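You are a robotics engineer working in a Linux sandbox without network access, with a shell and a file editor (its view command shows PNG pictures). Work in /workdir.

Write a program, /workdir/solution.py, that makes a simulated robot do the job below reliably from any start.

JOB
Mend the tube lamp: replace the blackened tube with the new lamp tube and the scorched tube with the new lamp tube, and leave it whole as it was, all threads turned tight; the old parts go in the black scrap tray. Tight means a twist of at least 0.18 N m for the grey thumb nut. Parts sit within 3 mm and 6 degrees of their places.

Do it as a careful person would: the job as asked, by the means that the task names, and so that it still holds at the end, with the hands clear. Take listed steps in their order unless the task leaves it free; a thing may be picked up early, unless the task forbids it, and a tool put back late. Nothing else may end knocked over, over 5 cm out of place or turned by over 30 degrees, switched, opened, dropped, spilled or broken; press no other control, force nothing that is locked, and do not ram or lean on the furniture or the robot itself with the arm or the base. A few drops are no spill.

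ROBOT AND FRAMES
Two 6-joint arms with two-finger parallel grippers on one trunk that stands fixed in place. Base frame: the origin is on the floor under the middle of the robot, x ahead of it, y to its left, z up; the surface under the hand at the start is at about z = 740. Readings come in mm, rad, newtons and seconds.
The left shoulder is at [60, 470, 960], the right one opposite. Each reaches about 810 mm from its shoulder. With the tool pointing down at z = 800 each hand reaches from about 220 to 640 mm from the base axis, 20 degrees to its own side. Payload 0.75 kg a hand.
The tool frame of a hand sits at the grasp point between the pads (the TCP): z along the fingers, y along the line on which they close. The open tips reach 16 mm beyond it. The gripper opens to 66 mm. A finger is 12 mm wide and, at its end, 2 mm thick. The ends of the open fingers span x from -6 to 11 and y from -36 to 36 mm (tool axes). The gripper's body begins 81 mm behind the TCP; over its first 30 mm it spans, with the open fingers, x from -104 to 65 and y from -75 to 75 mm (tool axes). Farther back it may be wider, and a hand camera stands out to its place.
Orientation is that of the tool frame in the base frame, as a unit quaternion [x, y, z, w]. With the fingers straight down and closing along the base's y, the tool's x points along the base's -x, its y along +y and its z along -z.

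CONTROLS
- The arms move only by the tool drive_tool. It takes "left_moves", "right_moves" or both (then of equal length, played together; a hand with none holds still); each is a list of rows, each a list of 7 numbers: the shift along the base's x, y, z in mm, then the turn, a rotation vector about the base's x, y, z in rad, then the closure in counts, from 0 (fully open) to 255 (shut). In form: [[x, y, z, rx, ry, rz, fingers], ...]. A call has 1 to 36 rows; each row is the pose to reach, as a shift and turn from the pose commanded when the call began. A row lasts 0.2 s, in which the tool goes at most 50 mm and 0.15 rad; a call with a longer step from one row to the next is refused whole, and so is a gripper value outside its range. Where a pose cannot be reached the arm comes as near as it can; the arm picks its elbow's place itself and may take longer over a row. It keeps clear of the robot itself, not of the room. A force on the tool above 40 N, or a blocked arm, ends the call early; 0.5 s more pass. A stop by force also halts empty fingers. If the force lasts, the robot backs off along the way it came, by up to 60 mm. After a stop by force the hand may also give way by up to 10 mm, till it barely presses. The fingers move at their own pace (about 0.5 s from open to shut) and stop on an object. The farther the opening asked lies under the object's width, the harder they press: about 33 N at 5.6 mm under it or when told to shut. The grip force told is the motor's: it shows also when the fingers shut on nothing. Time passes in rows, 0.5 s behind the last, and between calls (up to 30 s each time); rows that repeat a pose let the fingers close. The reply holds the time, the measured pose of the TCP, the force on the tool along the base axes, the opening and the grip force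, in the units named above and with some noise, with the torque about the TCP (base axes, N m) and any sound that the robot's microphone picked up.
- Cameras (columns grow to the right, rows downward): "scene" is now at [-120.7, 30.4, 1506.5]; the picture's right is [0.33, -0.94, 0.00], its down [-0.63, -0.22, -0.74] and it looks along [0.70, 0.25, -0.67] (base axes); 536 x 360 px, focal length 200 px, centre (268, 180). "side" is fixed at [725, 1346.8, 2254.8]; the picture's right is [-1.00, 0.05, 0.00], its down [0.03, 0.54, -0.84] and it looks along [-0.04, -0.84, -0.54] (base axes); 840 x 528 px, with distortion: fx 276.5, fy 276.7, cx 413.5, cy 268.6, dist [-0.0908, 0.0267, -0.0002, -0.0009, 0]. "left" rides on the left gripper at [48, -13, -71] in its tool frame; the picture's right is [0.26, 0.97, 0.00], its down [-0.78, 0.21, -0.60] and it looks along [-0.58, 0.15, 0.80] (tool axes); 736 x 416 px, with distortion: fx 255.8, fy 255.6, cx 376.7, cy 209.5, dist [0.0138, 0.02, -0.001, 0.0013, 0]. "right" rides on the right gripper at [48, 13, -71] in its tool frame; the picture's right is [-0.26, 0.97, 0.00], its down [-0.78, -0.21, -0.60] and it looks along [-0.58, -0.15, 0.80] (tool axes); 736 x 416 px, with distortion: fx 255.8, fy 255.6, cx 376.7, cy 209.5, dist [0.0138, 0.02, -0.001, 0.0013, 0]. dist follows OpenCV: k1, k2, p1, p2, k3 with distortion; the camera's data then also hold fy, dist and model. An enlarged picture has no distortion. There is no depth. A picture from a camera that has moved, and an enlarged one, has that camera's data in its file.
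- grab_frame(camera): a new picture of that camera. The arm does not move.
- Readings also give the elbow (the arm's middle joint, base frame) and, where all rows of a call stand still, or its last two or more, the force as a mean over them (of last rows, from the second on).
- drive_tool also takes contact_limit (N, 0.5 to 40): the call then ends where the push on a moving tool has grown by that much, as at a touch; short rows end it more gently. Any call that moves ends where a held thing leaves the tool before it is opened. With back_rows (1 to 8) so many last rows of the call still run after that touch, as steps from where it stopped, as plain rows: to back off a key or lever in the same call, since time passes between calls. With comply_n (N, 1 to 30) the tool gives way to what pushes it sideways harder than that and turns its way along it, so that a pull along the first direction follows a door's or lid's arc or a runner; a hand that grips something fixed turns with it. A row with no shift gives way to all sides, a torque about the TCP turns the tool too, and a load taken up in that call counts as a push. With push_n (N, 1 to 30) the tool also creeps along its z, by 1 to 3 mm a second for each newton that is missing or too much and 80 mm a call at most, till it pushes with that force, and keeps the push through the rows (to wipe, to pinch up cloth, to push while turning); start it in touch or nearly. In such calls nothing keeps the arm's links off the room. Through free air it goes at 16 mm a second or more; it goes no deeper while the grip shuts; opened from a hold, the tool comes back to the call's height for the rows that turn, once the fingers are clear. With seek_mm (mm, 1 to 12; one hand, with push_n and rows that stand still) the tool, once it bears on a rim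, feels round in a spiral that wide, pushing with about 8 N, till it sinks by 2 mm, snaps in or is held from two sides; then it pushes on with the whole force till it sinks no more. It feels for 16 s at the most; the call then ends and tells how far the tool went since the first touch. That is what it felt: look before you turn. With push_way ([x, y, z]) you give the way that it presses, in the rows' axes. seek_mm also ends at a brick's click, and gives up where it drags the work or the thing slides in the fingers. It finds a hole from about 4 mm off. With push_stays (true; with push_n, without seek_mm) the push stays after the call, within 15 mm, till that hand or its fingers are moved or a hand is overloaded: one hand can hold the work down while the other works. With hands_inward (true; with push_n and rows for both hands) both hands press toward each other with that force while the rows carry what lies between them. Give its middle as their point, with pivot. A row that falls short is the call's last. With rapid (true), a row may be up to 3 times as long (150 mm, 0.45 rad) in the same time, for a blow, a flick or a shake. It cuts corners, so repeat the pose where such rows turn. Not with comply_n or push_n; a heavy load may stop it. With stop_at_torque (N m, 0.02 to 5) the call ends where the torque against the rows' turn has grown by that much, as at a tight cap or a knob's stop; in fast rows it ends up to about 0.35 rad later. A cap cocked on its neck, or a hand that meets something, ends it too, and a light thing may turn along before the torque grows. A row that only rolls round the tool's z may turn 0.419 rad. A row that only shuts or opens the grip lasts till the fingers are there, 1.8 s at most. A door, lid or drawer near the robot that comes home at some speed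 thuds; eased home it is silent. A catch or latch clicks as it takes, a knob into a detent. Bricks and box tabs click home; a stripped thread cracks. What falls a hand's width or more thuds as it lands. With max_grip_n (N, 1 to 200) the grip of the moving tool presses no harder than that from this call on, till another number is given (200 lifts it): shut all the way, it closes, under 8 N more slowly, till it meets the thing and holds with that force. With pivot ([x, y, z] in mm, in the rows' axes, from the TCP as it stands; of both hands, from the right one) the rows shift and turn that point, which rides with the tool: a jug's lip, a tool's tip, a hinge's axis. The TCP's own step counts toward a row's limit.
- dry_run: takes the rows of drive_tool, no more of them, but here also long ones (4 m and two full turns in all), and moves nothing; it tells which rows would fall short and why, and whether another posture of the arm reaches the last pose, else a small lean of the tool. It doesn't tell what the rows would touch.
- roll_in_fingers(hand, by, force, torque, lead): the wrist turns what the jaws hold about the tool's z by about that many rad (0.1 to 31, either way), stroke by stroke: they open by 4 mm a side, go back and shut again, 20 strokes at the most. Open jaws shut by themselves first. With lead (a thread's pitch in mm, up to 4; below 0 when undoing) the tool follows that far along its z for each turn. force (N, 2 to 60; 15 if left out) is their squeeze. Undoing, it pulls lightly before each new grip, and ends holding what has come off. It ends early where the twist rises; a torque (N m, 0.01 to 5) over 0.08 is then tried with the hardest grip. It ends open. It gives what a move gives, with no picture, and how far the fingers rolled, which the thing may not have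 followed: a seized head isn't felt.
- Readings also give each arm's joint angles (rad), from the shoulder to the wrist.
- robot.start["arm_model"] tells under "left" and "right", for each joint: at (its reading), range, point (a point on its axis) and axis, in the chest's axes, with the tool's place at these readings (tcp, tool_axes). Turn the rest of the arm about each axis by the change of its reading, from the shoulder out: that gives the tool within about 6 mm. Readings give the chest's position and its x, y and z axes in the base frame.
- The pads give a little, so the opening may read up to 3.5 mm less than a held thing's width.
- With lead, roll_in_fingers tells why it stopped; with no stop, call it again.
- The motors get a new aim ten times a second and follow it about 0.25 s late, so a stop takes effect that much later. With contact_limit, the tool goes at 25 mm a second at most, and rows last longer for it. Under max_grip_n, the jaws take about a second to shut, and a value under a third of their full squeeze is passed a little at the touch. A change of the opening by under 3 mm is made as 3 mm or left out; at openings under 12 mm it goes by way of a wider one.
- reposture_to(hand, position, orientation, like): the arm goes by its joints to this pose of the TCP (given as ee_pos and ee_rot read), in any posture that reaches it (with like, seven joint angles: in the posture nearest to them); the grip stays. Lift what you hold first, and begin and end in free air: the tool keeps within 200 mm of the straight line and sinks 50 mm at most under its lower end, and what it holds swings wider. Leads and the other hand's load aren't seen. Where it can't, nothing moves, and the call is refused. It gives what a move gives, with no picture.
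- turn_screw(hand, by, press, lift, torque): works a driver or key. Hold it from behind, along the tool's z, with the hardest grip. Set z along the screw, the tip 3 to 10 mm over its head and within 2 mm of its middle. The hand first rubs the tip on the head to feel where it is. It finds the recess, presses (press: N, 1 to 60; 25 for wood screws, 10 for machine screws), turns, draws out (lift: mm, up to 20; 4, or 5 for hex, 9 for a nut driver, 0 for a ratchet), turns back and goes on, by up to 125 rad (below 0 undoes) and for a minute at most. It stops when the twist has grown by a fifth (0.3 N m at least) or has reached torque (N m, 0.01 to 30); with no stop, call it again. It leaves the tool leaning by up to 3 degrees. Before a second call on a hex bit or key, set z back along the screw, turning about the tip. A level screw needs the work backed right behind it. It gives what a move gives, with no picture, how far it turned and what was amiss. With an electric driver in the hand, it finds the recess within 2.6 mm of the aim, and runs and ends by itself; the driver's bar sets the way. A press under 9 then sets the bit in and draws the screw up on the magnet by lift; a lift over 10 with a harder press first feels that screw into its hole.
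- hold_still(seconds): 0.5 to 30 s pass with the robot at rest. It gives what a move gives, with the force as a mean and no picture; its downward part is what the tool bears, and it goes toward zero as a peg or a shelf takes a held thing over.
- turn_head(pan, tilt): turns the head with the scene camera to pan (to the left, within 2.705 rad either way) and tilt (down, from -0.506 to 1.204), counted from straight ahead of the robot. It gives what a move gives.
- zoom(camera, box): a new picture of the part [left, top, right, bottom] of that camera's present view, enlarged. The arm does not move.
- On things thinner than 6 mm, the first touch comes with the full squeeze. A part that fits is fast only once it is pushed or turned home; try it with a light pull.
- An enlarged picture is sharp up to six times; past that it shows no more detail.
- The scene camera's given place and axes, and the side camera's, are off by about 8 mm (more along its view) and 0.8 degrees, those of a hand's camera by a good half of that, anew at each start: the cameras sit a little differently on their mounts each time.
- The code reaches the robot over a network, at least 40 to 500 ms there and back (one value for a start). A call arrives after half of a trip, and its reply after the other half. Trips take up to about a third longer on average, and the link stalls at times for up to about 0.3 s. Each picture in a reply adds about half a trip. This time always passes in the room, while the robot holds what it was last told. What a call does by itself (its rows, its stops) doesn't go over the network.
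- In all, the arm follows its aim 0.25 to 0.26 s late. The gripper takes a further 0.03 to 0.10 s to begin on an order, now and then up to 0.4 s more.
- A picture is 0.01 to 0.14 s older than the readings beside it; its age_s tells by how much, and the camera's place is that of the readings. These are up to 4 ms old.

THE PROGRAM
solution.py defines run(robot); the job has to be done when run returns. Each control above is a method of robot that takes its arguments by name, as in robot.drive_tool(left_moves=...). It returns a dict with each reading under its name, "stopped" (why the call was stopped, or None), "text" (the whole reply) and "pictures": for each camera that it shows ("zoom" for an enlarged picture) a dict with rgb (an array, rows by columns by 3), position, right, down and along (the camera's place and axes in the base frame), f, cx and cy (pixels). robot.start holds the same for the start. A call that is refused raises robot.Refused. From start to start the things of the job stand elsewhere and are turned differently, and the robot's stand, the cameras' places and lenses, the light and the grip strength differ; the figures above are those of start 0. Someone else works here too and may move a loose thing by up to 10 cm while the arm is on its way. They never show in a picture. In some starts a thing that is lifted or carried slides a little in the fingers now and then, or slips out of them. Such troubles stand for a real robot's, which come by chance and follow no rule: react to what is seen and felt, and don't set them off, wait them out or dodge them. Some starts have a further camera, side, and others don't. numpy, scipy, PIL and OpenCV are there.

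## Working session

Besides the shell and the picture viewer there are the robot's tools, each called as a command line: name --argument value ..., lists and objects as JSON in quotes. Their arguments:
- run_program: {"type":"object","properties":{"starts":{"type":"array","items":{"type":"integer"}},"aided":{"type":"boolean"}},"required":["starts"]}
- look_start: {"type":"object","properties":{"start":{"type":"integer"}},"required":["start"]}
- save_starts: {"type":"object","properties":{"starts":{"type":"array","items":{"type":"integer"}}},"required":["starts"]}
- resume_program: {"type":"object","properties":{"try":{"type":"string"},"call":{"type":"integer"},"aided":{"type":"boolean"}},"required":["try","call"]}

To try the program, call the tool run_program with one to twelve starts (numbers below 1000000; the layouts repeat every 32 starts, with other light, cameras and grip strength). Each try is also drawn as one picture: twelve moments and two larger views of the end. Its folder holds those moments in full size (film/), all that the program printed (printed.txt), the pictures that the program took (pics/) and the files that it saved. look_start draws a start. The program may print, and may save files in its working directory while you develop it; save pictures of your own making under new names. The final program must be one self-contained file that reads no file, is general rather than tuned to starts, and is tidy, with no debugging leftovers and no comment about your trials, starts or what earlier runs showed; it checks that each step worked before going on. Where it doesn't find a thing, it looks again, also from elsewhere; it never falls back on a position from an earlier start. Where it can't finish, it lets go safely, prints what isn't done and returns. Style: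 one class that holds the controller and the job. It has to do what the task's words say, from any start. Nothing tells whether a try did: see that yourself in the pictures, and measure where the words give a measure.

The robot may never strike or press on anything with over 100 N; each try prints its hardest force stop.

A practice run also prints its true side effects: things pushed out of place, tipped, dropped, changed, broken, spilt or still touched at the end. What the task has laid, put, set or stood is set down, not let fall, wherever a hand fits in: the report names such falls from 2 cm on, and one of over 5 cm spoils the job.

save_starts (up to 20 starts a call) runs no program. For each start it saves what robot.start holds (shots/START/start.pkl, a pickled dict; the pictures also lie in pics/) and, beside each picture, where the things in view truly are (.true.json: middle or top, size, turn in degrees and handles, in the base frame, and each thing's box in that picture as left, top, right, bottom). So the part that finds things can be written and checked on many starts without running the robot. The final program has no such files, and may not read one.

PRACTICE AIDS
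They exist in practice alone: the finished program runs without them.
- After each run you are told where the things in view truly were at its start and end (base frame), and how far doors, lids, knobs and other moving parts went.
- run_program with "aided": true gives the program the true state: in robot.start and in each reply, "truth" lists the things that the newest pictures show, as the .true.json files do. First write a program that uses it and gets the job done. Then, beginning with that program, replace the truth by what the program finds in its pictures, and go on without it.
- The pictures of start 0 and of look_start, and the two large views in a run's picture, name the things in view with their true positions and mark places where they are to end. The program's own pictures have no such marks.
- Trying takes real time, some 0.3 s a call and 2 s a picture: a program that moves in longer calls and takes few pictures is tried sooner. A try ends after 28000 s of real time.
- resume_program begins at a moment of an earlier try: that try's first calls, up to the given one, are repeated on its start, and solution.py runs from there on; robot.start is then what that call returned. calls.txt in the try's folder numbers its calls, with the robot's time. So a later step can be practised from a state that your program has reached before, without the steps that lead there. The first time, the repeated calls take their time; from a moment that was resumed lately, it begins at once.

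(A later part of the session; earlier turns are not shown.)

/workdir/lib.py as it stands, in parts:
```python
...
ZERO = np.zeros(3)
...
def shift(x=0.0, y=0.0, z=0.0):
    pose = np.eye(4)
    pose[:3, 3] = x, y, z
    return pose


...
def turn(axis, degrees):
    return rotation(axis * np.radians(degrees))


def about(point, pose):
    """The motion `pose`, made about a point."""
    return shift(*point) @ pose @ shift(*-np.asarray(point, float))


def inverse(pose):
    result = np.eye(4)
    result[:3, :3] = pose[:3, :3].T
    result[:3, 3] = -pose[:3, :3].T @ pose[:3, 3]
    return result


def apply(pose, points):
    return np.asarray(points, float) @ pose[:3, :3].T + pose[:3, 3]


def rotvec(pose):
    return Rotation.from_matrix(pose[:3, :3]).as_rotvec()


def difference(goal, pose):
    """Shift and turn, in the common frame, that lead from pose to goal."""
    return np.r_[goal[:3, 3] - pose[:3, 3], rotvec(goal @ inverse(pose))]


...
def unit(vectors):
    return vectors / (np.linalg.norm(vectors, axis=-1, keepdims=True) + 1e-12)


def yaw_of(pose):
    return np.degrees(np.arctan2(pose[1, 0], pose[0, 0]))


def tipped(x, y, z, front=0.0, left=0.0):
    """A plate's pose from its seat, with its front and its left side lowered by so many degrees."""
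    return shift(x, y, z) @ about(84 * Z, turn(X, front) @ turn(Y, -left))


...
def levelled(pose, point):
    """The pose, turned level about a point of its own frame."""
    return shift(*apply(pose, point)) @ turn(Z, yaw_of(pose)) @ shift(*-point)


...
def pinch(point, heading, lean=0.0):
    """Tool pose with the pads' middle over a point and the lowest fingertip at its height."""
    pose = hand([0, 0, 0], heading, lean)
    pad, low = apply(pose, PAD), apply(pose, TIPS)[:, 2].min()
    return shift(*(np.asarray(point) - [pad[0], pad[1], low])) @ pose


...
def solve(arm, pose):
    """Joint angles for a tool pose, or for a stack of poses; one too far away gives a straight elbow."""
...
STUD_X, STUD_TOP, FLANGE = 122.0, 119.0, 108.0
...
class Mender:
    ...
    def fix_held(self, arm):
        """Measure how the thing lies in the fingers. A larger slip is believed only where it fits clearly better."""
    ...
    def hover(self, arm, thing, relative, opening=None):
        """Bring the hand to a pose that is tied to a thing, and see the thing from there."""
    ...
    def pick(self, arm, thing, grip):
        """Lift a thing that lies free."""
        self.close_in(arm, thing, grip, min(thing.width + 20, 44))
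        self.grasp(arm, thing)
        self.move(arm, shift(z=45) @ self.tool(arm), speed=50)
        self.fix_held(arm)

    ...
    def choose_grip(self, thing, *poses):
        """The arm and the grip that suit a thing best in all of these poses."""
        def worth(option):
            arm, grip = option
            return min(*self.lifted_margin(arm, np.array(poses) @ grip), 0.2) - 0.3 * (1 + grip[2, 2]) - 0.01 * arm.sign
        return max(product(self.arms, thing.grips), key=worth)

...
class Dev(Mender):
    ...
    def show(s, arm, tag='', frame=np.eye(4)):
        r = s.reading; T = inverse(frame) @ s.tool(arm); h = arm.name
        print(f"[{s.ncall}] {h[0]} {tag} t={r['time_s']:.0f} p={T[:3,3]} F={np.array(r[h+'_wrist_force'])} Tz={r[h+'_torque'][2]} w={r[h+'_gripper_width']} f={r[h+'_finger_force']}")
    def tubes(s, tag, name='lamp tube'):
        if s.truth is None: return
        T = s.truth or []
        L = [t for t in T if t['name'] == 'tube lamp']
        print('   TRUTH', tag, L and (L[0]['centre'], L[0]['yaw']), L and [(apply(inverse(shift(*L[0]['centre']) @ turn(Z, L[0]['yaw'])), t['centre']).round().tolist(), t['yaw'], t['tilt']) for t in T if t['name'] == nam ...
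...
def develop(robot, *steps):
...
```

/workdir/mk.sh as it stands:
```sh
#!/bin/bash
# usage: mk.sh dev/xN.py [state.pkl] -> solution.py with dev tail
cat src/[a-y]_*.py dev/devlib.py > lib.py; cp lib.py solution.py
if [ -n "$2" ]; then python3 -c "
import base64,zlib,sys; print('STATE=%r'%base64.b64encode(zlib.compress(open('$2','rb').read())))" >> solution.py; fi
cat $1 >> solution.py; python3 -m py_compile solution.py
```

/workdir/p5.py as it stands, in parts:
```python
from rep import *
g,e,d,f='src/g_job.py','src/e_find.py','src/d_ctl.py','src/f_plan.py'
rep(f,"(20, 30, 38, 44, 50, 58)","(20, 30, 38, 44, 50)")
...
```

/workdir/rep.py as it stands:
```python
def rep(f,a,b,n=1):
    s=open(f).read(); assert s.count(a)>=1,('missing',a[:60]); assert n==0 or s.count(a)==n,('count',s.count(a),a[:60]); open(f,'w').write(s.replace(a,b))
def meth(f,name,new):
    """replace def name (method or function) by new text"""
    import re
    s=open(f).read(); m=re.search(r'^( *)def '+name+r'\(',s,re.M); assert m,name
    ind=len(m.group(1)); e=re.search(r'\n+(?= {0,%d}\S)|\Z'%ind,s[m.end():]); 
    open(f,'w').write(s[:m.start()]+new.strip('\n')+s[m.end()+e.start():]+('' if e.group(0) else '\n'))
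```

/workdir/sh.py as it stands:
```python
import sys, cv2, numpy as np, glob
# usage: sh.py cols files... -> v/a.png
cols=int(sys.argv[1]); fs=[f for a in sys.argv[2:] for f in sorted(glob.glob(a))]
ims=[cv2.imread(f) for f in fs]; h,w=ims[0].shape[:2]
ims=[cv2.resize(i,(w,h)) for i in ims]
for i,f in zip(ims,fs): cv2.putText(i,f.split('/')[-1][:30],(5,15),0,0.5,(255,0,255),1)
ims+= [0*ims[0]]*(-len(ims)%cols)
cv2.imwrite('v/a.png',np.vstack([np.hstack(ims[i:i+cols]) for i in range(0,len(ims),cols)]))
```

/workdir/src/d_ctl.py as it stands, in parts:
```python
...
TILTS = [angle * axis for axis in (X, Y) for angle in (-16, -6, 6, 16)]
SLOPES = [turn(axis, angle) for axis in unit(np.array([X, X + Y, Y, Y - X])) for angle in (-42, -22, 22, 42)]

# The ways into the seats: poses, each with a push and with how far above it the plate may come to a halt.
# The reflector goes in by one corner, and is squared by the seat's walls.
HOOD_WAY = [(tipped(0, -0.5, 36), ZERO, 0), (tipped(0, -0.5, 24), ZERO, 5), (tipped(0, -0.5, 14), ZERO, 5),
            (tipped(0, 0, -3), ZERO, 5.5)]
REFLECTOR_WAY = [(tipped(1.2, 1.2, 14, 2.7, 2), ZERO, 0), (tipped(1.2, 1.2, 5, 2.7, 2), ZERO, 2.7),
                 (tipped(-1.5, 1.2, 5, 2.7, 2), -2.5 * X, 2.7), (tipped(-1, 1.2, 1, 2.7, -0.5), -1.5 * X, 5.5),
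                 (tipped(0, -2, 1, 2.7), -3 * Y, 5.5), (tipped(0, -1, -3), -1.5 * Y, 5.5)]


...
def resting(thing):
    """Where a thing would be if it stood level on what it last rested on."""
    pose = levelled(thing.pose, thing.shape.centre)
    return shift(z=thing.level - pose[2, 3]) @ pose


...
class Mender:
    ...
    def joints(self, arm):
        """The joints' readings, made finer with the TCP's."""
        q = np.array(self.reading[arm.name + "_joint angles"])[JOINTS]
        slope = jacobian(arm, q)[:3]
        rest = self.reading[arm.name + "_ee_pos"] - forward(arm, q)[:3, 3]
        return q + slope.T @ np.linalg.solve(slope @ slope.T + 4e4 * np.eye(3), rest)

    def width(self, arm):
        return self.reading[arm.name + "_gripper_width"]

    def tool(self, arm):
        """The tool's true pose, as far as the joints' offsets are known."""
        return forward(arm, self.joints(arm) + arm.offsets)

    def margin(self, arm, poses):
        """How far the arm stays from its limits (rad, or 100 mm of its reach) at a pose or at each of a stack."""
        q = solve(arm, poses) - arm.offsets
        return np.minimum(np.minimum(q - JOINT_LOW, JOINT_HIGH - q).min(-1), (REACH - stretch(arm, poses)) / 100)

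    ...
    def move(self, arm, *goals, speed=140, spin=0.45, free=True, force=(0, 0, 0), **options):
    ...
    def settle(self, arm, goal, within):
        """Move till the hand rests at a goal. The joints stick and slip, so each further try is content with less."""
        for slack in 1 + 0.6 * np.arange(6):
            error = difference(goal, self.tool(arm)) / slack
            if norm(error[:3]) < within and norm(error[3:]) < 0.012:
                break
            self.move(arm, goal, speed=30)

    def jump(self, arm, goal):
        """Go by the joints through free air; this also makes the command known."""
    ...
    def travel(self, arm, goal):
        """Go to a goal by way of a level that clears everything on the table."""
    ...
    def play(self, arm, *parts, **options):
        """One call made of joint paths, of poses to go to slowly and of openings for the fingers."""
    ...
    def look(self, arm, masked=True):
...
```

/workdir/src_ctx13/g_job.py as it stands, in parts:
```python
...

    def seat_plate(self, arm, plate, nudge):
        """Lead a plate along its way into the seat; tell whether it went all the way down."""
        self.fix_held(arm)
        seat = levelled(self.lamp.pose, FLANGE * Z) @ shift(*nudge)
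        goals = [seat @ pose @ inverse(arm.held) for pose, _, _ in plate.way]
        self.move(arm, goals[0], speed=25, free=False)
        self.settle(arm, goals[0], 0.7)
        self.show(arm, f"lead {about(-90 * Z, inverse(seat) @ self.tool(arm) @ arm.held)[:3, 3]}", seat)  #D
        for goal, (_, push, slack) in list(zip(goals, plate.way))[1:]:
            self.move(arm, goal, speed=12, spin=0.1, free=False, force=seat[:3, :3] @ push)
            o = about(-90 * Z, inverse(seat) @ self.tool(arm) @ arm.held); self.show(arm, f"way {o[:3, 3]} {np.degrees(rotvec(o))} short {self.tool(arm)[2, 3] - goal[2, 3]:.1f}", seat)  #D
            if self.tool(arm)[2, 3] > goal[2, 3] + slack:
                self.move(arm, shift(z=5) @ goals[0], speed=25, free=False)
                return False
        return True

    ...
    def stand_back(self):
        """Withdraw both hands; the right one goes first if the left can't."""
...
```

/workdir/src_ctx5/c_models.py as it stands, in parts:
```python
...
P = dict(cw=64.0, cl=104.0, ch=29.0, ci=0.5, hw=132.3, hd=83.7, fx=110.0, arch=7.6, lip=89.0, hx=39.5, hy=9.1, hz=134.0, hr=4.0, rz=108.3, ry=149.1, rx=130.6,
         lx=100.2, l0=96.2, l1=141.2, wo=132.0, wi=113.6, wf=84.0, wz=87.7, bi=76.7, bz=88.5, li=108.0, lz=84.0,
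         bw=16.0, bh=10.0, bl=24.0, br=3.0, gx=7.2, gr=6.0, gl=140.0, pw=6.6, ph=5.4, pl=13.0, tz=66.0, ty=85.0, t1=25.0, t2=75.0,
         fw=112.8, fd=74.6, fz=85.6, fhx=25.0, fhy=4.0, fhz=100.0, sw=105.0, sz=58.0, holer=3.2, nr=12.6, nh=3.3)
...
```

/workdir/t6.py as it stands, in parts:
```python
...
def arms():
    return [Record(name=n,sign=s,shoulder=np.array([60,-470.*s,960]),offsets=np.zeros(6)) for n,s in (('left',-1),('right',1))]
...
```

```bash
cd /workdir && cp -r src src_ctx14a && cat > e1.py <<'EOF'
from rep import *
rep('src/d_ctl.py','''# The ways into the seats: poses, each with a push and with how far above it the plate may come to a halt.
# The reflector goes in by one corner, and is squared by the seat's walls.
HOOD_WAY = [(tipped(0, -0.5, 36), ZERO, 0), (tipped(0, -0.5, 24), ZERO, 5), (tipped(0, -0.5, 14), ZERO, 5),
            (tipped(0, 0, -3), ZERO, 5.5)]
REFLECTOR_WAY = [(tipped(1.2, 1.2, 14, 2.7, 2), ZERO, 0), (tipped(1.2, 1.2, 5, 2.7, 2), ZERO, 2.7),
                 (tipped(-1.5, 1.2, 5, 2.7, 2), -2.5 * X, 2.7), (tipped(-1, 1.2, 1, 2.7, -0.5), -1.5 * X, 5.5),
                 (tipped(0, -2, 1, 2.7), -3 * Y, 5.5), (tipped(0, -1, -3), -1.5 * Y, 5.5)]
''','''

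def stage(pose, slack=0.0, push=ZERO, play=ZERO):
    """A pose on a plate's way into its seat. slack: how far above it the plate may come to a halt; play: the line
    along which it is rubbed if it is held up."""
    return Record(pose=pose, slack=slack, push=push, play=play)


# The studs take the hood first across and then along the lamp.
HOOD_WAY = [stage(tipped(0, -0.5, 36)), stage(tipped(0, -0.5, 24), 5, play=Y), stage(tipped(0, -0.5, 14), 4, play=X),
            stage(tipped(0, 0, -3), 5.5, play=-Y)]
# The reflector goes in by one corner, and is squared by the seat's walls.
REFLECTOR_WAY = [stage(tipped(1.2, 1.2, 14, 2.7, 2)), stage(tipped(1.2, 1.2, 5, 2.7, 2), 2.7),
                 stage(tipped(-1.5, 1.2, 5, 2.7, 2), 2.7, -2.5 * X),
                 stage(tipped(-1, 1.2, 1, 2.7, -0.5), 5.5, -1.5 * X), stage(tipped(0, -2, 1, 2.7), 5.5, -3 * Y),
                 stage(tipped(0, -1, -3), 5.5, -1.5 * Y)]
''')
rep('src/d_ctl.py','''(-42, -22, 22, 42)]

\n\ndef stage''','''(-42, -22, 22, 42)]\n\n\ndef stage''')
meth('src/g_job.py','seat_plate','''
    def lower_plate(self, arm, seat, step):
        """Take a plate through one stage of its way; return where the seat proved to be, or None if it is held up."""
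        path = []
        for reach in (0, -2, 2, -4, 4, -6, 6) if step.play.any() else (0,):
            tried = seat @ shift(*reach * step.play)
            goal = tried @ step.pose @ inverse(arm.held)
            if path:
                eased = shift(z=self.tool(arm)[2, 3] - goal[2, 3] - 3)
                path = [eased @ path[-1], eased @ goal]
            path.append(goal)
            self.move(arm, *path, speed=12, spin=0.1, free=False, force=seat[:3, :3] @ step.push)
            o = about(-90 * Z, inverse(seat) @ self.tool(arm) @ arm.held); self.show(arm, f"way {o[:3, 3]} {np.degrees(rotvec(o))} short {self.tool(arm)[2, 3] - goal[2, 3]:.1f} rub {reach}", seat)  #D
            if self.tool(arm)[2, 3] < goal[2, 3] + step.slack:
                return tried
        return None

    def seat_plate(self, arm, plate, nudge):
        """Lead a plate along its way into the seat; tell whether it went all the way down."""
        self.fix_held(arm)
        seat = levelled(self.lamp.pose, FLANGE * Z) @ shift(*nudge)
        lead = plate.way[0].pose @ inverse(arm.held)
        self.move(arm, seat @ lead, speed=25, free=False)
        self.settle(arm, seat @ lead, 0.7)
        self.show(arm, f"lead {about(-90 * Z, inverse(seat) @ self.tool(arm) @ arm.held)[:3, 3]}", seat)  #D
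        for step in plate.way[1:]:
            felt = self.lower_plate(arm, seat, step)
            if felt is None:
                self.move(arm, shift(z=5) @ seat @ lead, speed=25, free=False)
                return False
            seat = felt
        return True
''')
EOF
python3 e1.py && cat > dev/x75.py <<'EOF'
def run(robot):
    def go(m):
        for a in m.arms: a.command, a.synced, a.give = m.joints(a), False, np.zeros(6); a.opening = m.width(a)
        m.stand_back()
        lamp, plate = m.lamp, m.hood
        arm, grip = m.choose_grip(plate, plate.pose, resting(lamp))
        m.hover(arm, lamp, shift(z=45) @ grip, plate.width + 22)
        m.pick(arm, plate, grip)
        m.travel(arm, shift(z=55) @ lamp.pose @ inverse(arm.held))
        base = lamp.pose
        for b in [(0,0,0),(3,0,0),(0,2.5,0),(-3,-2.5,0),(0,0,0.6),(2,2,-0.6),(0,0,0)]:
            print('BIAS', b)
            lamp.pose = base @ shift(b[0], b[1], 0) @ turn(Z, b[2])
            ok = m.seat_plate(arm, plate, ZERO)
            m.look(arm); m.tubes('after', 'lamp hood'); print('RESULT', ok)
            if ok:
                now = levelled(m.tool(arm) @ arm.held, FLANGE * Z); now[2, 3] = base[2, 3]
                print('lamp moved', difference(now, base)[:3], np.degrees(difference(now, base)[5])); base = now
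                m.move(arm, shift(z=24) @ m.tool(arm), shift(z=50) @ m.tool(arm), speed=25, free=False)
                m.show(arm, 'lifted', base)
    develop(robot, go)
EOF
./mk.sh dev/x75.py runs/050_start275/state_reflector.pkl && echo ok
```

```text
ok
```

resume_program --try "050_start275" --call 539 --aided true

```text
start 275: the program ran to its end; ended at 1212 s after 109 calls; force stops 0; side effects: lamp hood is still touched; picture: runs/051_start275/film.png
truly, at the start (base frame, mm): tube lamp middle [458.0, 93.0, 799.0], turned -117.0 degrees; lamp hood middle [428.0, 108.0, 851.0], turned -117.0 degrees; lamp tube middle [422.0, 583.0, 762.0], turned -106.0 degrees; lamp tube middle [406.0, 527.0, 762.0], turned -106.0 degrees; grey thumb nut middle [485.0, 216.0, 855.0], turned -117.0 degrees; grey thumb nut middle [372.0, 0.0, 855.0], turned -117.0 degrees; black scrap tray top [401.0, -174.0, 744.0], turned -99.0 degrees; black scrap tray middle [401.0, -174.0, 755.0], turned -99.0 degrees
truly, at the end (base frame, mm): tube lamp middle [452.0, 87.0, 799.0], turned -114.0 degrees; lamp reflector middle [421.0, 101.0, 819.0], turned -114.0 degrees; lamp hood middle [423.0, 97.0, 906.0], turned -115.0 degrees; lamp tube middle [473.0, 160.0, 806.0], turned -114.0 degrees; lamp tube middle [431.0, 69.0, 806.0], turned -114.0 degrees; grey thumb nut middle [434.0, 414.0, 747.0], turned -94.0 degrees; grey thumb nut middle [415.0, -303.0, 747.0], turned -159.0 degrees; blackened tube middle [406.0, -149.0, 753.0], turned 82.0 degrees; scorched tube middle [398.0, -199.0, 753.0], turned -98.0 degrees; black scrap tray top [401.0, -174.0, 744.0], turned -99.0 degrees; black scrap tray middle [401.0, -174.0, 755.0], turned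 -99.0 degrees; tube lamp leaflet middle [792.0, 30.0, 873.0], turned -74.0 degrees
truly, parts that move: pink mailer left inner wall turns from 90 (shut) to 0 (open) degrees: 0 at the start, 0 to 0 on the way, 0 at the end
```

```bash
cd /workdir && grep -E "BIAS|lead|way|RESULT|moved \[|TRUTH|Error|lifted" runs/051_start275/out.txt | grep -v "share" | sed -E 's/ t=[0-9]+ p=\[[^]]*\]//; s/ Tz=.*//' | cut -c1-150
```

```text
BIAS (0, 0, 0)
[573] l lead [-0.5 -0.9 35.9] F=[ 5.6 -6.1 -3.3]
[574] l way [ 0.5 -1.4 25.3] [-0.3  0.1  0.1] short 1.3 rub 0 F=[-0.8 -0.7  4.9]
[575] l way [ 2.6 -0.9 20. ] [ 0.1 -0.1 -0. ] short 6.0 rub 0 F=[ 1.8 -3.3 14.9]
[576] l way [ 2.6 -1.  20. ] [ 0.4 -0.2 -0.1] short 6.0 rub -2 F=[ 2.9 -4.  13.8]
[577] l way [ 2.6 -0.9 20. ] [ 0.3  0.  -0.1] short 6.0 rub 2 F=[-1.8  1.8 10.2]
[578] l way [ 2.3 -0.5 15. ] [ 0.3 -0.5 -0.4] short 1.0 rub -4 F=[ 1.3 -3.8  0.2]
[579] l way [ 2.5 -0.2 -0.2] [ 0.  -0.2 -0.3] short 2.8 rub 0 F=[ 1.5 -3.4  7.5]
   TRUTH after ([457.0, 87.0, 799.0], -116.0) [([-1.0, -34.0, 52.0], -116.0, 0)]
RESULT True
lamp moved [-0.2  1.6  0. ] -0.263550660188454
[581] l lifted F=[ 1.9 -0.9 -5.5]
BIAS (3, 0, 0)
[586] l lead [-0.6 -0.8 35.4] F=[ 4.7 -5.2 -4.9]
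[587] l way [-2.  -0.4 22.8] [-0.2 -0.1  0. ] short -1.2 rub 0 F=[ 2.3 -2.4  1.9]
[588] l way [-2.5  0.  12.9] [-0.1  0.1 -0. ] short -1.1 rub 0 F=[0.8 0.2 0.9]
[589] l way [-1.3  0.8 -0.2] [ 0.  -0.   0.1] short 2.8 rub 0 F=[ 2.3 -1.7  9.1]
   TRUTH after ([457.0, 87.0, 799.0], -116.0) [([1.0, -33.0, 52.0], -116.0, 0)]
RESULT True
lamp moved [-0.  -1.9  0. ] 0.05939158610964586
[591] l lifted F=[ 1.5 -1.9 -6.1]
BIAS (0, 2.5, 0)
[594] l lead [-0.4  0.  35.3] F=[-8.2  7.5 -3.1]
[595] l way [-0.9 -0.3 26.5] [ 0.  -0.3  0.4] short 2.5 rub 0 F=[0.3 1.1 4.7]
[596] l way [-2.9 -0.1 22.3] [ 0.1 -0.1  0.7] short 8.3 rub 0 F=[-2.2  2.3 14.7]
[597] l way [-3.8 -0.9 19.6] [0.  0.1 0.6] short 5.6 rub -2 F=[-2.2  2.1 11.1]
[598] l way [-4.1 -0.9 19.5] [-0.1  0.2  0.5] short 5.5 rub 2 F=[ 0.2  1.3 15.8]
[599] l way [-3.8 -0.7 19.5] [ 0.2 -0.2  0.5] short 5.5 rub -4 F=[-0.1 -1.2 14.6]
[600] l way [-4.1 -1.1 19.2] [-0.5  0.4  0.5] short 5.2 rub 4 F=[ 0.   3.  15.6]
[601] l way [-3.6 -0.8 19.2] [ 0.3 -0.3  0.3] short 5.2 rub -6 F=[ 1.4 -2.7 11.9]
[602] l way [-4.  -1.1 19.1] [-0.4  0.4  0.6] short 5.1 rub 6 F=[-3.5  5.4 10.5]
   TRUTH after ([455.0, 85.0, 805.0], -114.0) [([-2.0, -34.0, 74.0], -116.0, 6)]
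RESULT False
BIAS (-3, -2.5, 0)
[612] l lead [ 3.  -5.  26.1] F=[  7.9 -11.1 -10.9]
[613] l way [ 2.7 -4.7 21.7] [-0.6  0.1  1.1] short -2.3 rub 0 F=[  7.1 -11.8  -5.6]
[614] l way [ 2.8 -3.5 20.3] [-0.2  0.2  1. ] short 6.3 rub 0 F=[-8.   4.2 10.3]
[615] l way [ 2.8 -3.  20.2] [ 0.2 -0.1  0.8] short 6.2 rub -2 F=[-3.1 -1.2 14.3]
[616] l way [ 2.8 -2.1 13. ] [-0.2  0.2  1. ] short -1.0 rub 2 F=[-0.7 -1.5  1.4]
[617] l way [ 3.  -1.7 -0.1] [-0.2  0.1  0.6] short 2.9 rub 0 F=[-0.4 -3.1  8.6]
   TRUTH after ([452.0, 87.0, 799.0], -114.0) [([-1.0, -32.0, 52.0], -114.0, 0)]
RESULT True
lamp moved [-4.6  0.1  0. ] 0.5905599028215505
[619] l lifted F=[ 1.6 -2.  -4.8]
BIAS (0, 0, 0.6)
[623] l lead [ 0.4 -0.4 35.6] F=[-6.8  6.3 -1.3]
[624] l way [-0.3 -1.  22.8] [-0.2  0.4 -0. ] short -1.3 rub 0 F=[-0.9  1.7  0.8]
[625] l way [ 0.1 -0.8 12. ] [-0.3 -0.2  0. ] short -2.0 rub 0 F=[ 2.1 -3.6  0.6]
[626] l way [-0.2 -0.  -0.2] [0.  0.  0.5] short 2.8 rub 0 F=[-4.1  3.9  5.1]
   TRUTH after ([452.0, 87.0, 799.0], -114.0) [([-1.0, -32.0, 52.0], -114.0, 0)]
RESULT True
lamp moved [0.1 0.2 0. ] 1.0527861782139956
[628] l lifted F=[ 2.2 -1.6 -6.1]
BIAS (2, 2, -0.6)
[633] l lead [-0.9 -0.8 34.5] F=[ 0.6 -0.8 -0.4]
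[634] l way [-0.6  1.1 30.9] [ 0.5 -0.   0.2] short 6.9 rub 0 F=[ 3.6 -4.  13.6]
[635] l way [ 0.1 -2.2 23.3] [ 0.  -0.2  0.4] short -0.7 rub -2 F=[0.1 0.8 2.4]
[636] l way [-0.2 -0.4 14.1] [-0.1 -0.   0.3] short 0.1 rub 0 F=[ 0.8 -0.6  0.7]
[637] l way [-0.3 -0.2  0.5] [-0.2  0.1  0.5] short 3.5 rub 0 F=[-1.9  1.   5.7]
   TRUTH after ([452.0, 87.0, 799.0], -114.0) [([0.0, -33.0, 53.0], -115.0, 0)]
RESULT True
lamp moved [-0.8 -1.4  0. ] -0.13814804711385803
[639] l lifted F=[ 1.  -0.9 -6. ]
BIAS (0, 0, 0)
[643] l lead [ 0.7 -0.7 35.1] F=[-0.8  1.   0.3]
[644] l way [-0.6 -0.5 24.1] [-0.1  0.3  0.1] short 0.1 rub 0 F=[1.1 0.  1.5]
[645] l way [ 0.2 -1.5 13.8] [-0.2 -0.1  0. ] short -0.2 rub 0 F=[ 0.1 -0.3  1.4]
[646] l way [-0.   0.2  0.4] [-0.2  0.   0. ] short 3.4 rub 0 F=[-0.5  0.5  5.9]
   TRUTH after ([452.0, 87.0, 799.0], -114.0) [([0.0, -33.0, 53.0], -114.0, 0)]
RESULT True
lamp moved [ 0.2 -0.1  0. ] 0.02277711406075623
[648] l lifted F=[ 1.4 -1.  -5.5]
```

```bash
cd /workdir && grep -n "def hood_edges" -A22 src/c_models.py; grep -n "def open_lamp" -B28 -A22 src/c_models.py | sed -n 1,70p; cat t59.py | head -30; grep -n "^def hand(" -A12 src/a_geo.py;  grep -n "^def pinch(" -A8 src/a_geo.py
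```

```text
49:def hood_edges():
50-    """Two flat flanges, an arch between them, a lip all round and a handle on top."""
51-    wide, deep, seam, arch, lip = 132.3, 83.7, 110.0, 7.6, 89.0
52-    across = np.linspace(-0.97, 0.97, 40)
53-    edges = []
54-    for s in SIDES:
55-        edges += [line([s * wide, -deep, FLANGE], [s * wide, deep, FLANGE], [Z, s * X], 30),
56-                  line([s * wide, -deep, lip], [s * wide, deep, lip], [s * X], 20),
57-                  line([s * seam, -deep, FLANGE], [s * seam, deep, FLANGE], [Z], 24, kind="seam"),
58-                  line([-36.5, s * 5.1, 130], [36.5, s * 5.1, 130], [Z, s * Y], 14, radius=4),
59-                  line([s * 35.5, -7.1, 130], [s * 35.5, 7.1, 130], [Z, s * X], 4, radius=4),
60-                  edge(np.c_[across * seam, 0 * across + s * deep, FLANGE + arch * (1 - across ** 2)], X, [Z, s * Y]),
61-                  line([-wide, s * deep, lip], [wide, s * deep, lip], [s * Y], 40)]
62-        edges += [line([s * seam, t * deep, FLANGE], [s * wide, t * deep, FLANGE], [Z, t * Y], 5) for t in SIDES]
63-    solids = [([-wide, -deep, lip], [wide, deep, FLANGE]), ([-39.5, -9.1, 110], [39.5, 9.1, 133]),
64-              ([-70, -deep, 100], [70, deep, FLANGE + 0.7 * arch])]
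65-    return edges, solids
66-
67-
68-def rear_edges():
69-    """The housing behind the hood, with the label on its top."""
70-    wide, back, top, label = 130.6, 149.1, 108.3, 100.2
71-    edges = [line([3 - wide, back - 2, top - 2], [wide - 3, back - 2, top - 2], [Z, Y], 40, radius=2)]
100-        edges += [line([x, -26, 0], [x, -135, 0], [ZERO], 24, radius=6 * t, kind="outline") for t in SIDES]
101-        edges.append(line([x - 3, -137, 0], [x + 3, -137, 0], [-Y], 3, radius=3, kind="outline"))
102-        glass.append(([x - 4.6, -138, -4.6], [x + 4.6, -24, 4.6]))
103-    return edges, [base, plug, *glass]
104-
105-
106-def reflector_edges():
107-    wide, deep, top = 112.8, 74.6, 84.5
108-    handle = [-25, -4, top], [25, 4, 98.9]
109-    edges = box_edges(*handle)
110-    for s in SIDES:
111-        edges += [line([s * wide, -deep, top], [s * wide, deep, top], [Z], 30),
112-                  line([-wide, s * deep, top], [wide, s * deep, top], [Z], 44)]
113-    return edges, [handle]
114-
115-
116-def moved(edges, solids, offset):
117-    return [{**e, "points": e["points"] + offset} for e in edges], [np.array(s) + offset for s in solids]
118-
119-
120-def assembly(parts, centre):
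121-    return model(sum((edges for edges, _ in parts), []), sum((solids for _, solids in parts), []), centre)
122-
123-
124-def closed_lamp():
125-    return assembly([hood_edges(), rear_edges()], (0, 0, FLANGE))
126-
127-
128:def open_lamp(sockets=(), reflector=False):
129-    """The lamp without its hood, with its reflector or with tubes in the given sockets."""
130-    tubes = [moved(*tube_edges(), SOCKETS[k][:3, 3]) for k in sockets]
131-    return assembly([frame_edges(), rear_edges(), *tubes] + [reflector_edges()] * reflector, (0, 20, 88))
132-
133-
134-def plate_face(height):
135-    """Points on top of the hood or the reflector, away from the handle."""
136-    points = lattice((-100, -66, height), (100, 66, height), 5)
137-    return points[(abs(points[:, :2]) > [60, 30]).any(1)]
138-
139-
140-def hood_model():
141-    edges, solids = hood_edges()
142-    holes = [ring([s * STUD_X, 0, FLANGE], 3.2, 10) for s in SIDES]
143-    return model(edges + holes, solids, (0, 0, FLANGE), plate_face(112))
144-
145-
146-def reflector_model():
147-    return model(*reflector_edges(), (0, 0, 86), plate_face(84.5))
148-
149-
150-def tube_model(with_plug=True):
from off2 import *
def load(f):
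    m=Mender.__new__(Mender); m.__dict__.update(pickle.load(open(f,'rb'))); return m
def options(m,socket,places,tilts,B=((2,0),(-18,0),(-18,35),(0,35),(-30,70),(-30,120)),G=25):
    arm,lamp=m.right,resting(m.lamp); grips=[];info=[]
    for swing,lean,roll in tilts:
        tilt=hand([0,0,0],swing,lean)@turn(Z,roll); tips=apply(tilt,TIPS)
        grips+=list(facing(arm,lamp@np.array(places))@shift(*-tips[tips[:,2].argmin()])@tilt); info+=[(*p[:2,3],swing,lean,roll) for p in places]
    grips=np.array(grips); info=np.array(info)
    ok=m.hand_is_clear(grips,(m.room(),80),(-m.from_edge,45))&(m.lifted_margin(arm,grips,30)>0.05)&(abs(solve(arm,grips)[:,5])<2.7)
    busy=[lamp@SOCKETS[socket]@shift(0,y,z)@BASE_GRIP for y,z in B]
    if not ok.any(): return info[:0]
    gaps=hand_gaps(grips[ok],busy)
    return np.c_[info[ok],gaps][gaps>G]
if __name__=='__main__':
  tilts=list(product(range(-40,61,20),range(20,61,10),(0,90,-90,150,-150)))
  for f in sorted(glob.glob('runs/04[04]_start*/state_open_up.pkl')):
    m=load(f); lamp=resting(m.lamp); s=f[5:17]+' lamp %s %.0f'%(lamp[:2,3].round(),yaw_of(lamp))
    for socket in (0,2):
        xs=SOCKETS[socket][0,3]; s+=' | lev %.0f %.0f'%(waist_lever(m.left,lamp@SOCKETS[socket]),waist_lever(m.right,lamp@SOCKETS[socket]))
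        for y,z in ((125,108),(-80,88.5)):
            o=options(m,socket,[shift(xs+d,y,z) for d in range(0,101,25)],tilts)
            if len(o):
                b=o[(abs(o[:,0]-xs)+o[:,3]/5+abs(o[:,2])/20+abs(o[:,4])/100).argmin()]; s+=' d%.0f(%d,%d,%d)'%(b[0]-xs,*b[2:5])
            else: s+=' none'
    print(s)
87:def hand(point, heading, lean=0.0):
88-    """Tool pose, fingers down; the camera looks, and the fingers lean, toward the heading."""
89-    return shift(*point) @ turn(Z, heading) @ turn(Y, 180 - lean)
90-
91-
92-def pinch(point, heading, lean=0.0):
93-    """Tool pose with the pads' middle over a point and the lowest fingertip at its height."""
94-    pose = hand([0, 0, 0], heading, lean)
95-    pad, low = apply(pose, PAD), apply(pose, TIPS)[:, 2].min()
96-    return shift(*(np.asarray(point) - [pad[0], pad[1], low])) @ pose
97-
98-
99-def between_pads(held):
92:def pinch(point, heading, lean=0.0):
93-    """Tool pose with the pads' middle over a point and the lowest fingertip at its height."""
94-    pose = hand([0, 0, 0], heading, lean)
95-    pad, low = apply(pose, PAD), apply(pose, TIPS)[:, 2].min()
96-    return shift(*(np.asarray(point) - [pad[0], pad[1], low])) @ pose
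97-
98-
99-def between_pads(held):
100-    """A thing's pose in the tool frame once the fingers have centred and squared it."""
```

```bash
cd /workdir && cat > dev/x76.py <<'EOF'
def run(robot):
    def go(m):
        for a in m.arms: a.command, a.synced, a.give = m.joints(a), False, np.zeros(6); a.opening = m.width(a)
        m.stand_back()
        lamp, plate = m.lamp, m.hood
        arm, grip = m.choose_grip(plate, plate.pose, resting(lamp))
        other = m.arms[arm is m.left]
        def shot(a, tag, points, half):
            v = m.look(a); cv2.imwrite(f'u_{tag}.jpg', v.picture['rgb'][..., ::-1])
            for k, p in enumerate(points):
                c = apply(inverse(v.pose), p); P = v.picture
                if c[2] < 10: continue
                u, w = P['cx'] + P['f'] * c[0] / c[2], P['cy'] + P['f'] * c[1] / c[2]
                H, W = P['rgb'].shape[:2]
                box = [int(max(u - half * 1.5, 0)), int(max(w - half, 0)), int(min(u + half * 1.5, W)), int(min(w + half, H))]
                try:
                    r = robot.zoom(camera=a.name, box=box); cv2.imwrite(f'u_{tag}_{k}.jpg', r['pictures']['zoom']['rgb'][..., ::-1])
                except Exception as e: print(e, box)
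        m.hover(arm, lamp, pinch([-122, -20, 150], 90, 25), 66)
        shot(arm, 'stud', apply(lamp.pose, [[-122, 0, 100]]), 60)
        m.pick(arm, plate, grip)
        up = shift(400, 130, 1000) @ turn(Z, yaw_of(lamp.pose))
        m.travel(arm, up @ inverse(arm.held)); m.fix_held(arm)
        H = m.tool(arm) @ arm.held; print(H)
        holes = apply(H, [[122, 0, 95], [-122, 0, 95]])
        near = holes[holes[:, 1].argmin()]
        rnd = np.random.default_rng(1); n = 0
        for _ in range(20000):
            pose = turn(Z, rnd.uniform(20, 120)) @ turn(Y, 90 - rnd.uniform(-10, 30)) @ turn(Z, rnd.choice([0, 0, 180]) + rnd.uniform(-20, 20))
            sight = pose[:3, :3] @ unit(np.array([-0.5, -0.13, 0.85]))
            if sight[2] < 0.6: continue
            pose[:3, 3] = near - 230 * sight - apply(pose, other.camera[:3, 3])
            if m.margin(other, pose) > 0.05 and pose[2, 3] > 960 and pose[2, 3] < near[2] - 60:
                m.jump(other, shift(y=-120) @ pose); m.move(other, pose)
                shot(other, f'under{n}', [near], 45); n += 1
                m.move(other, shift(y=-120) @ pose)
                if n == 2: break
        print('shots', n)
    develop(robot, go)
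EOF
./mk.sh dev/x76.py runs/050_start275/state_reflector.pkl && echo ok
```

```text
ok
```

resume_program --try "050_start275" --call 539 --aided true

```text
start 275: the program ran to its end; ended at 1065 s after 33 calls; force stops 0; side effects: lamp hood is still touched; picture: runs/052_start275/film.png
truly, at the start (base frame, mm): tube lamp middle [458.0, 93.0, 799.0], turned -117.0 degrees; lamp hood middle [428.0, 108.0, 851.0], turned -117.0 degrees; lamp tube middle [422.0, 583.0, 762.0], turned -106.0 degrees; lamp tube middle [406.0, 527.0, 762.0], turned -106.0 degrees; grey thumb nut middle [485.0, 216.0, 855.0], turned -117.0 degrees; grey thumb nut middle [372.0, 0.0, 855.0], turned -117.0 degrees; black scrap tray top [401.0, -174.0, 744.0], turned -99.0 degrees; black scrap tray middle [401.0, -174.0, 755.0], turned -99.0 degrees
truly, at the end (base frame, mm): tube lamp middle [457.0, 87.0, 799.0], turned -116.0 degrees; lamp reflector middle [427.0, 102.0, 819.0], turned -116.0 degrees; lamp hood middle [386.0, 146.0, 1110.0], turned -116.0 degrees; grey thumb nut middle [434.0, 414.0, 747.0], turned -94.0 degrees; grey thumb nut middle [415.0, -303.0, 747.0], turned -159.0 degrees; blackened tube middle [406.0, -149.0, 753.0], turned 82.0 degrees; scorched tube middle [398.0, -199.0, 753.0], turned -98.0 degrees; black scrap tray top [401.0, -174.0, 744.0], turned -99.0 degrees
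```

```bash
cd /workdir && tail -5 runs/052_start275/out.txt; ls runs/052_start275/u_*; ./py sh.py 2 runs/052_start275/u_*.jpg
```

```text
              like=np.insert(command, 2, 0).tolist())
              ^^^^^^^^^^^^^^^^^^^^^^^^^^^^^^^^^^^^^^^
  File "solution.py", line 810, in call
    raise InterruptedError(f"the robot refused {control} ({refusal})") from refusal
InterruptedError: the robot refused reposture_to (it found no way there; nothing moved)
runs/052_start275/u_stud.jpg
runs/052_start275/u_stud_0.jpg
```

View /workdir/v/a.png

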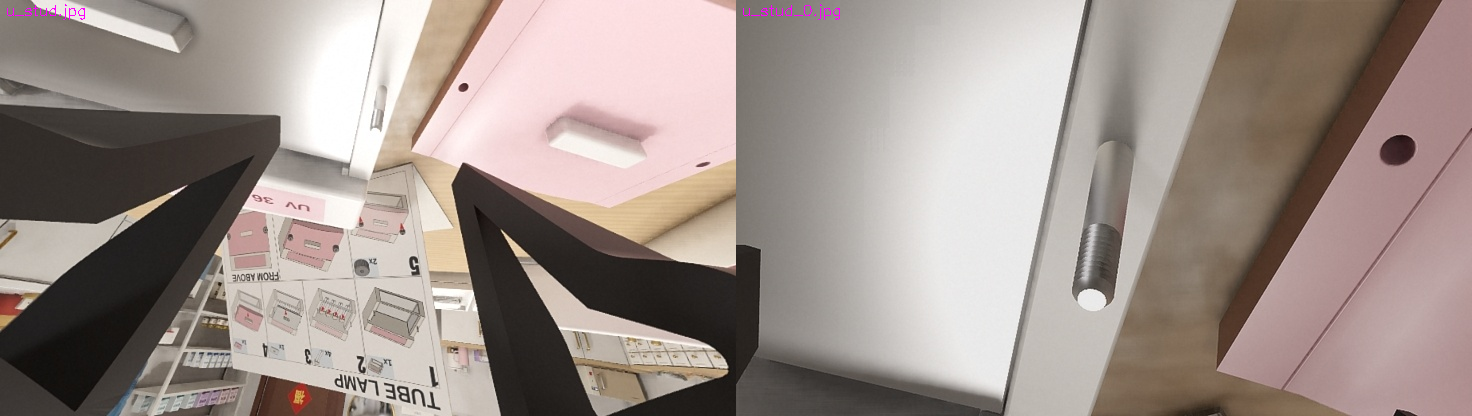

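```bash
cd /workdir && cat > e1.py <<'EOF'
from rep import *
rep('dev/x76.py',"m.jump(other, shift(y=-120) @ pose); m.move(other, pose)","print(pose, solve(other, pose)); m.travel(other, shift(y=-120) @ pose); m.move(other, pose)")
rep('dev/x76.py',"if m.margin(other, pose) > 0.05 and","if m.margin(other, pose) > 0.05 and m.margin(other, shift(y=-120) @ pose) > 0.05 and pose[0, 3] > 300 and")
EOF
python3 e1.py; ./mk.sh dev/x76.py runs/050_start275/state_reflector.pkl && echo ok
```

```text
ok
```

resume_program --try "050_start275" --call 539 --aided true

```text
start 275: the program ran to its end; ended at 1086 s after 44 calls; force stops 0; side effects: lamp hood is still touched; picture: runs/053_start275/film.png
truly, at the start (base frame, mm): tube lamp middle [458.0, 93.0, 799.0], turned -117.0 degrees; lamp hood middle [428.0, 108.0, 851.0], turned -117.0 degrees; lamp tube middle [422.0, 583.0, 762.0], turned -106.0 degrees; lamp tube middle [406.0, 527.0, 762.0], turned -106.0 degrees; grey thumb nut middle [485.0, 216.0, 855.0], turned -117.0 degrees; grey thumb nut middle [372.0, 0.0, 855.0], turned -117.0 degrees; black scrap tray top [401.0, -174.0, 744.0], turned -99.0 degrees; black scrap tray middle [401.0, -174.0, 755.0], turned -99.0 degrees
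truly, at the end (base frame, mm): tube lamp middle [457.0, 87.0, 799.0], turned -116.0 degrees; lamp reflector middle [427.0, 102.0, 819.0], turned -116.0 degrees; lamp hood middle [385.0, 145.0, 1109.0], turned -116.0 degrees; grey thumb nut middle [434.0, 414.0, 747.0], turned -94.0 degrees; grey thumb nut middle [415.0, -303.0, 747.0], turned -159.0 degrees; blackened tube middle [406.0, -149.0, 753.0], turned 82.0 degrees; scorched tube middle [398.0, -199.0, 753.0], turned -98.0 degrees; black scrap tray top [401.0, -174.0, 744.0], turned -99.0 degrees; black scrap tray middle [401.0, -174.0, 755.0], turned -99.0 degrees
truly, parts that move: pink mailer left inner wall turns from 90 (shut) to 0 (open) degrees: 0 at the start, 0 to 0 on the way, 0 at the end
```

```bash
cd /workdir && tail -5 runs/053_start275/out.txt; ./py sh.py 2 runs/053_start275/u_under*.jpg
```

```text
 [   0.2   -0.3    0.9  -83.9]
 [  -1.    -0.2    0.1 1009.1]
 [   0.     0.     0.     1. ]] [ 0.5  0.5  1.8  1.8  1.5 -2.5]
shots 2
ALL DONE
```

View /workdir/v/a.png

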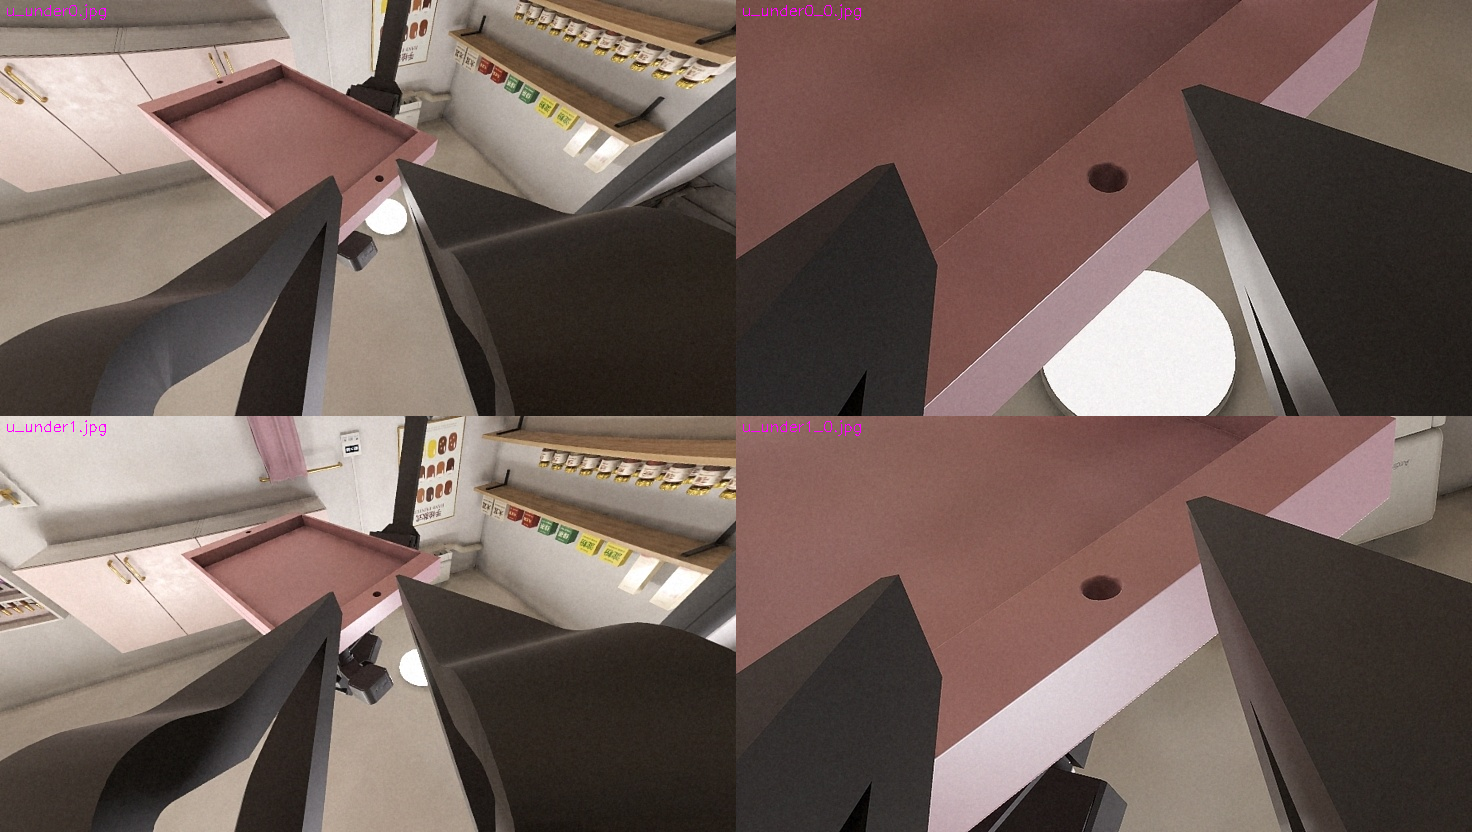

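```bash
cd /workdir; grep -E "BIAS|held hood|loose|RESULT" runs/051_start275/out.txt | cut -c1-150; grep -E "held hood|way \[" runs/050_start275/out.txt | tail -20 | cut -c1-120
```

```text
      loose 51.7 0.97 tight 49.5 0.93
  [568] l held hood share 0.93 sup 69 sc 49 cov 0.28 sp 0.2 moved [-1.  -0.1 -0.1] [-0.2 -0.1  0.2]
BIAS (0, 0, 0)
  [570] l held hood share 0.97 sup 72 sc 51 cov 0.29 sp 0.1 moved [-0.  -0.1  0.1] [-0.1  0.1  0.1]
RESULT True
BIAS (3, 0, 0)
  [582] l held hood share 0.89 sup 66 sc 43 cov 0.27 sp 0.1 moved [0.  0.  0.1] [0.3 0.2 0.2]
RESULT True
BIAS (0, 2.5, 0)
  [592] l held hood share 0.90 sup 67 sc 44 cov 0.27 sp 0.1 moved [ 0.   0.  -0.1] [ 0.3 -0.   0.1]
RESULT False
BIAS (-3, -2.5, 0)
      loose 51.7 0.97 tight 12.8 0.56
  [605] l held hood share 0.97 sup 73 sc 52 cov 0.30 sp 0.1 moved [ 1.8 -0.2  0.5] [-0.3 -5.8  0.1]
RESULT True
BIAS (0, 0, 0.6)
  [620] l held hood share 0.97 sup 71 sc 50 cov 0.29 sp 0.1 moved [ 0.1 -0.1 -0.2] [-0.  -0.1  0.9]
RESULT True
BIAS (2, 2, -0.6)
  [629] l held hood share 0.96 sup 70 sc 49 cov 0.28 sp 0.1 moved [ 0.1 -0.1  0. ] [ 0.  -0.2  0.8]
RESULT True
BIAS (0, 0, 0)
  [640] l held hood share 0.99 sup 72 sc 50 cov 0.29 sp 0.1 moved [ 0.  -0.1  0.1] [ 0.  -0.1  0.6]
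RESULT True
  [553] l held hood share 0.99 sup 72 sc 51 cov 0.29 sp 0.1 moved [ 0.4 -0.1 -0.2] [ 0.1  0.1 -0.3]
  [555] l held hood share 0.97 sup 71 sc 49 cov 0.29 sp 0.1 moved [-0.7 -0.1  0.2] [ 0.2 -0.1 -0.3]
[560] l way [ 2.5 -1.2 21.7] [-0.1 -0.  -0.2] short -2.3 t=1058 p=[  4.2  -1.  157.4] F=[ 3.4 -3.4  3.5] Tz=0.05 w=17.5 
[561] l way [ 2.7 -0.5 20.2] [ 0.3 -0.2 -0.4] short 6.2 t=1060 p=[  4.4  -0.6 155.9] F=[ 1.3 -2.6 14.9] Tz=-0.01 w=17.5 
  [563] l held hood share 0.93 sup 63 sc 43 cov 0.27 sp 0.6 moved [-0.6 -0.2 -0.3] [-0.4  5.1  0.3]
[567] l way [ 0.8  0.7 31. ] [ 0.3 -0.4 -0.2] short 7.0 t=1068 p=[  0.3   0.6 167. ] F=[ 2.1 -1.6 14.8] Tz=-0.03 w=17.5 
  [569] l held hood share 0.93 sup 60 sc 41 cov 0.25 sp 0.6 moved [-0.4 -0.1 -0.1] [-0.1  0.5 -0.2]
[574] l way [-0.1  1.9 31.1] [ 0.4 -0.4  0.2] short 7.1 t=1078 p=[ -0.4   1.7 167.2] F=[ 1.8 -3.1 15.2] Tz=-0.02 w=17.5 
  [576] l held hood share 0.91 sup 59 sc 40 cov 0.25 sp 0.6 moved [-0.3 -0.2  0. ] [-0.3  0.4  0. ]
[580] l way [ 0.5  1.1 30.9] [ 0.4 -0.1  0.1] short 6.9 t=1086 p=[  0.5   0.9 167. ] F=[ 1.2 -0.4 13.1] Tz=0.03 w=17.5 f
  [582] l held hood share 0.94 sup 61 sc 42 cov 0.26 sp 0.6 moved [ 0.1 -0.2 -0.2] [-0.4  0.1  0.1]
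[585] l way [ 0.4  1.8 30.6] [ 0.7 -0.1 -0.1] short 6.6 t=1093 p=[  0.3   1.3 166.9] F=[-5.   4.1 12.4] Tz=-0.03 w=17.5 
  [587] l held hood share 0.88 sup 57 sc 37 cov 0.24 sp 0.6 moved [ 0.1 -0.2  0.1] [-0.4  0.2  0.1]
[591] l way [ 0.5  1.8 30.8] [ 0.7 -0.5  0.3] short 6.8 t=1101 p=[ -0.1   1.3 167. ] F=[ 1.9 -0.8 14.8] Tz=0.0 w=17.5 f=
  [599] l held hood share 1.00 sup 65 sc 47 cov 0.27 sp 0.6 moved [-0.  -0.2  0. ] [-0.4  0.6  0.2]
  [620] l held hood share 0.99 sup 73 sc 53 cov 0.30 sp 0.1 moved [-0.1 -0.1  0. ] [0.1 0.1 0.2]
  [622] l held hood share 1.00 sup 74 sc 52 cov 0.30 sp 0.1 moved [-0.6 -0.1  0.2] [ 0.1 -0.1  0.1]
[625] l way [ 1.  -0.1 23. ] [-0.2 -0.  -0.4] short -1.0 t=1166 p=[  4.1   0.2 157.6] F=[ 1.2 -1.3  0.8] Tz=0.03 w=17.5 
[626] l way [ 0.2 -0.9 12.2] [-0.2  0.1 -0. ] short -1.8 t=1167 p=[  3.3  -0.6 146.8] F=[ 1.3 -2.1  1.5] Tz=0.01 w=17.5 
[627] l way [0.3 0.8 0.5] [-0.   0.1 -0. ] short 3.5 t=1170 p=[  3.4   0.9 135.1] F=[-1.2  0.6  6.6] Tz=0.0 w=17.5 f=33.
```

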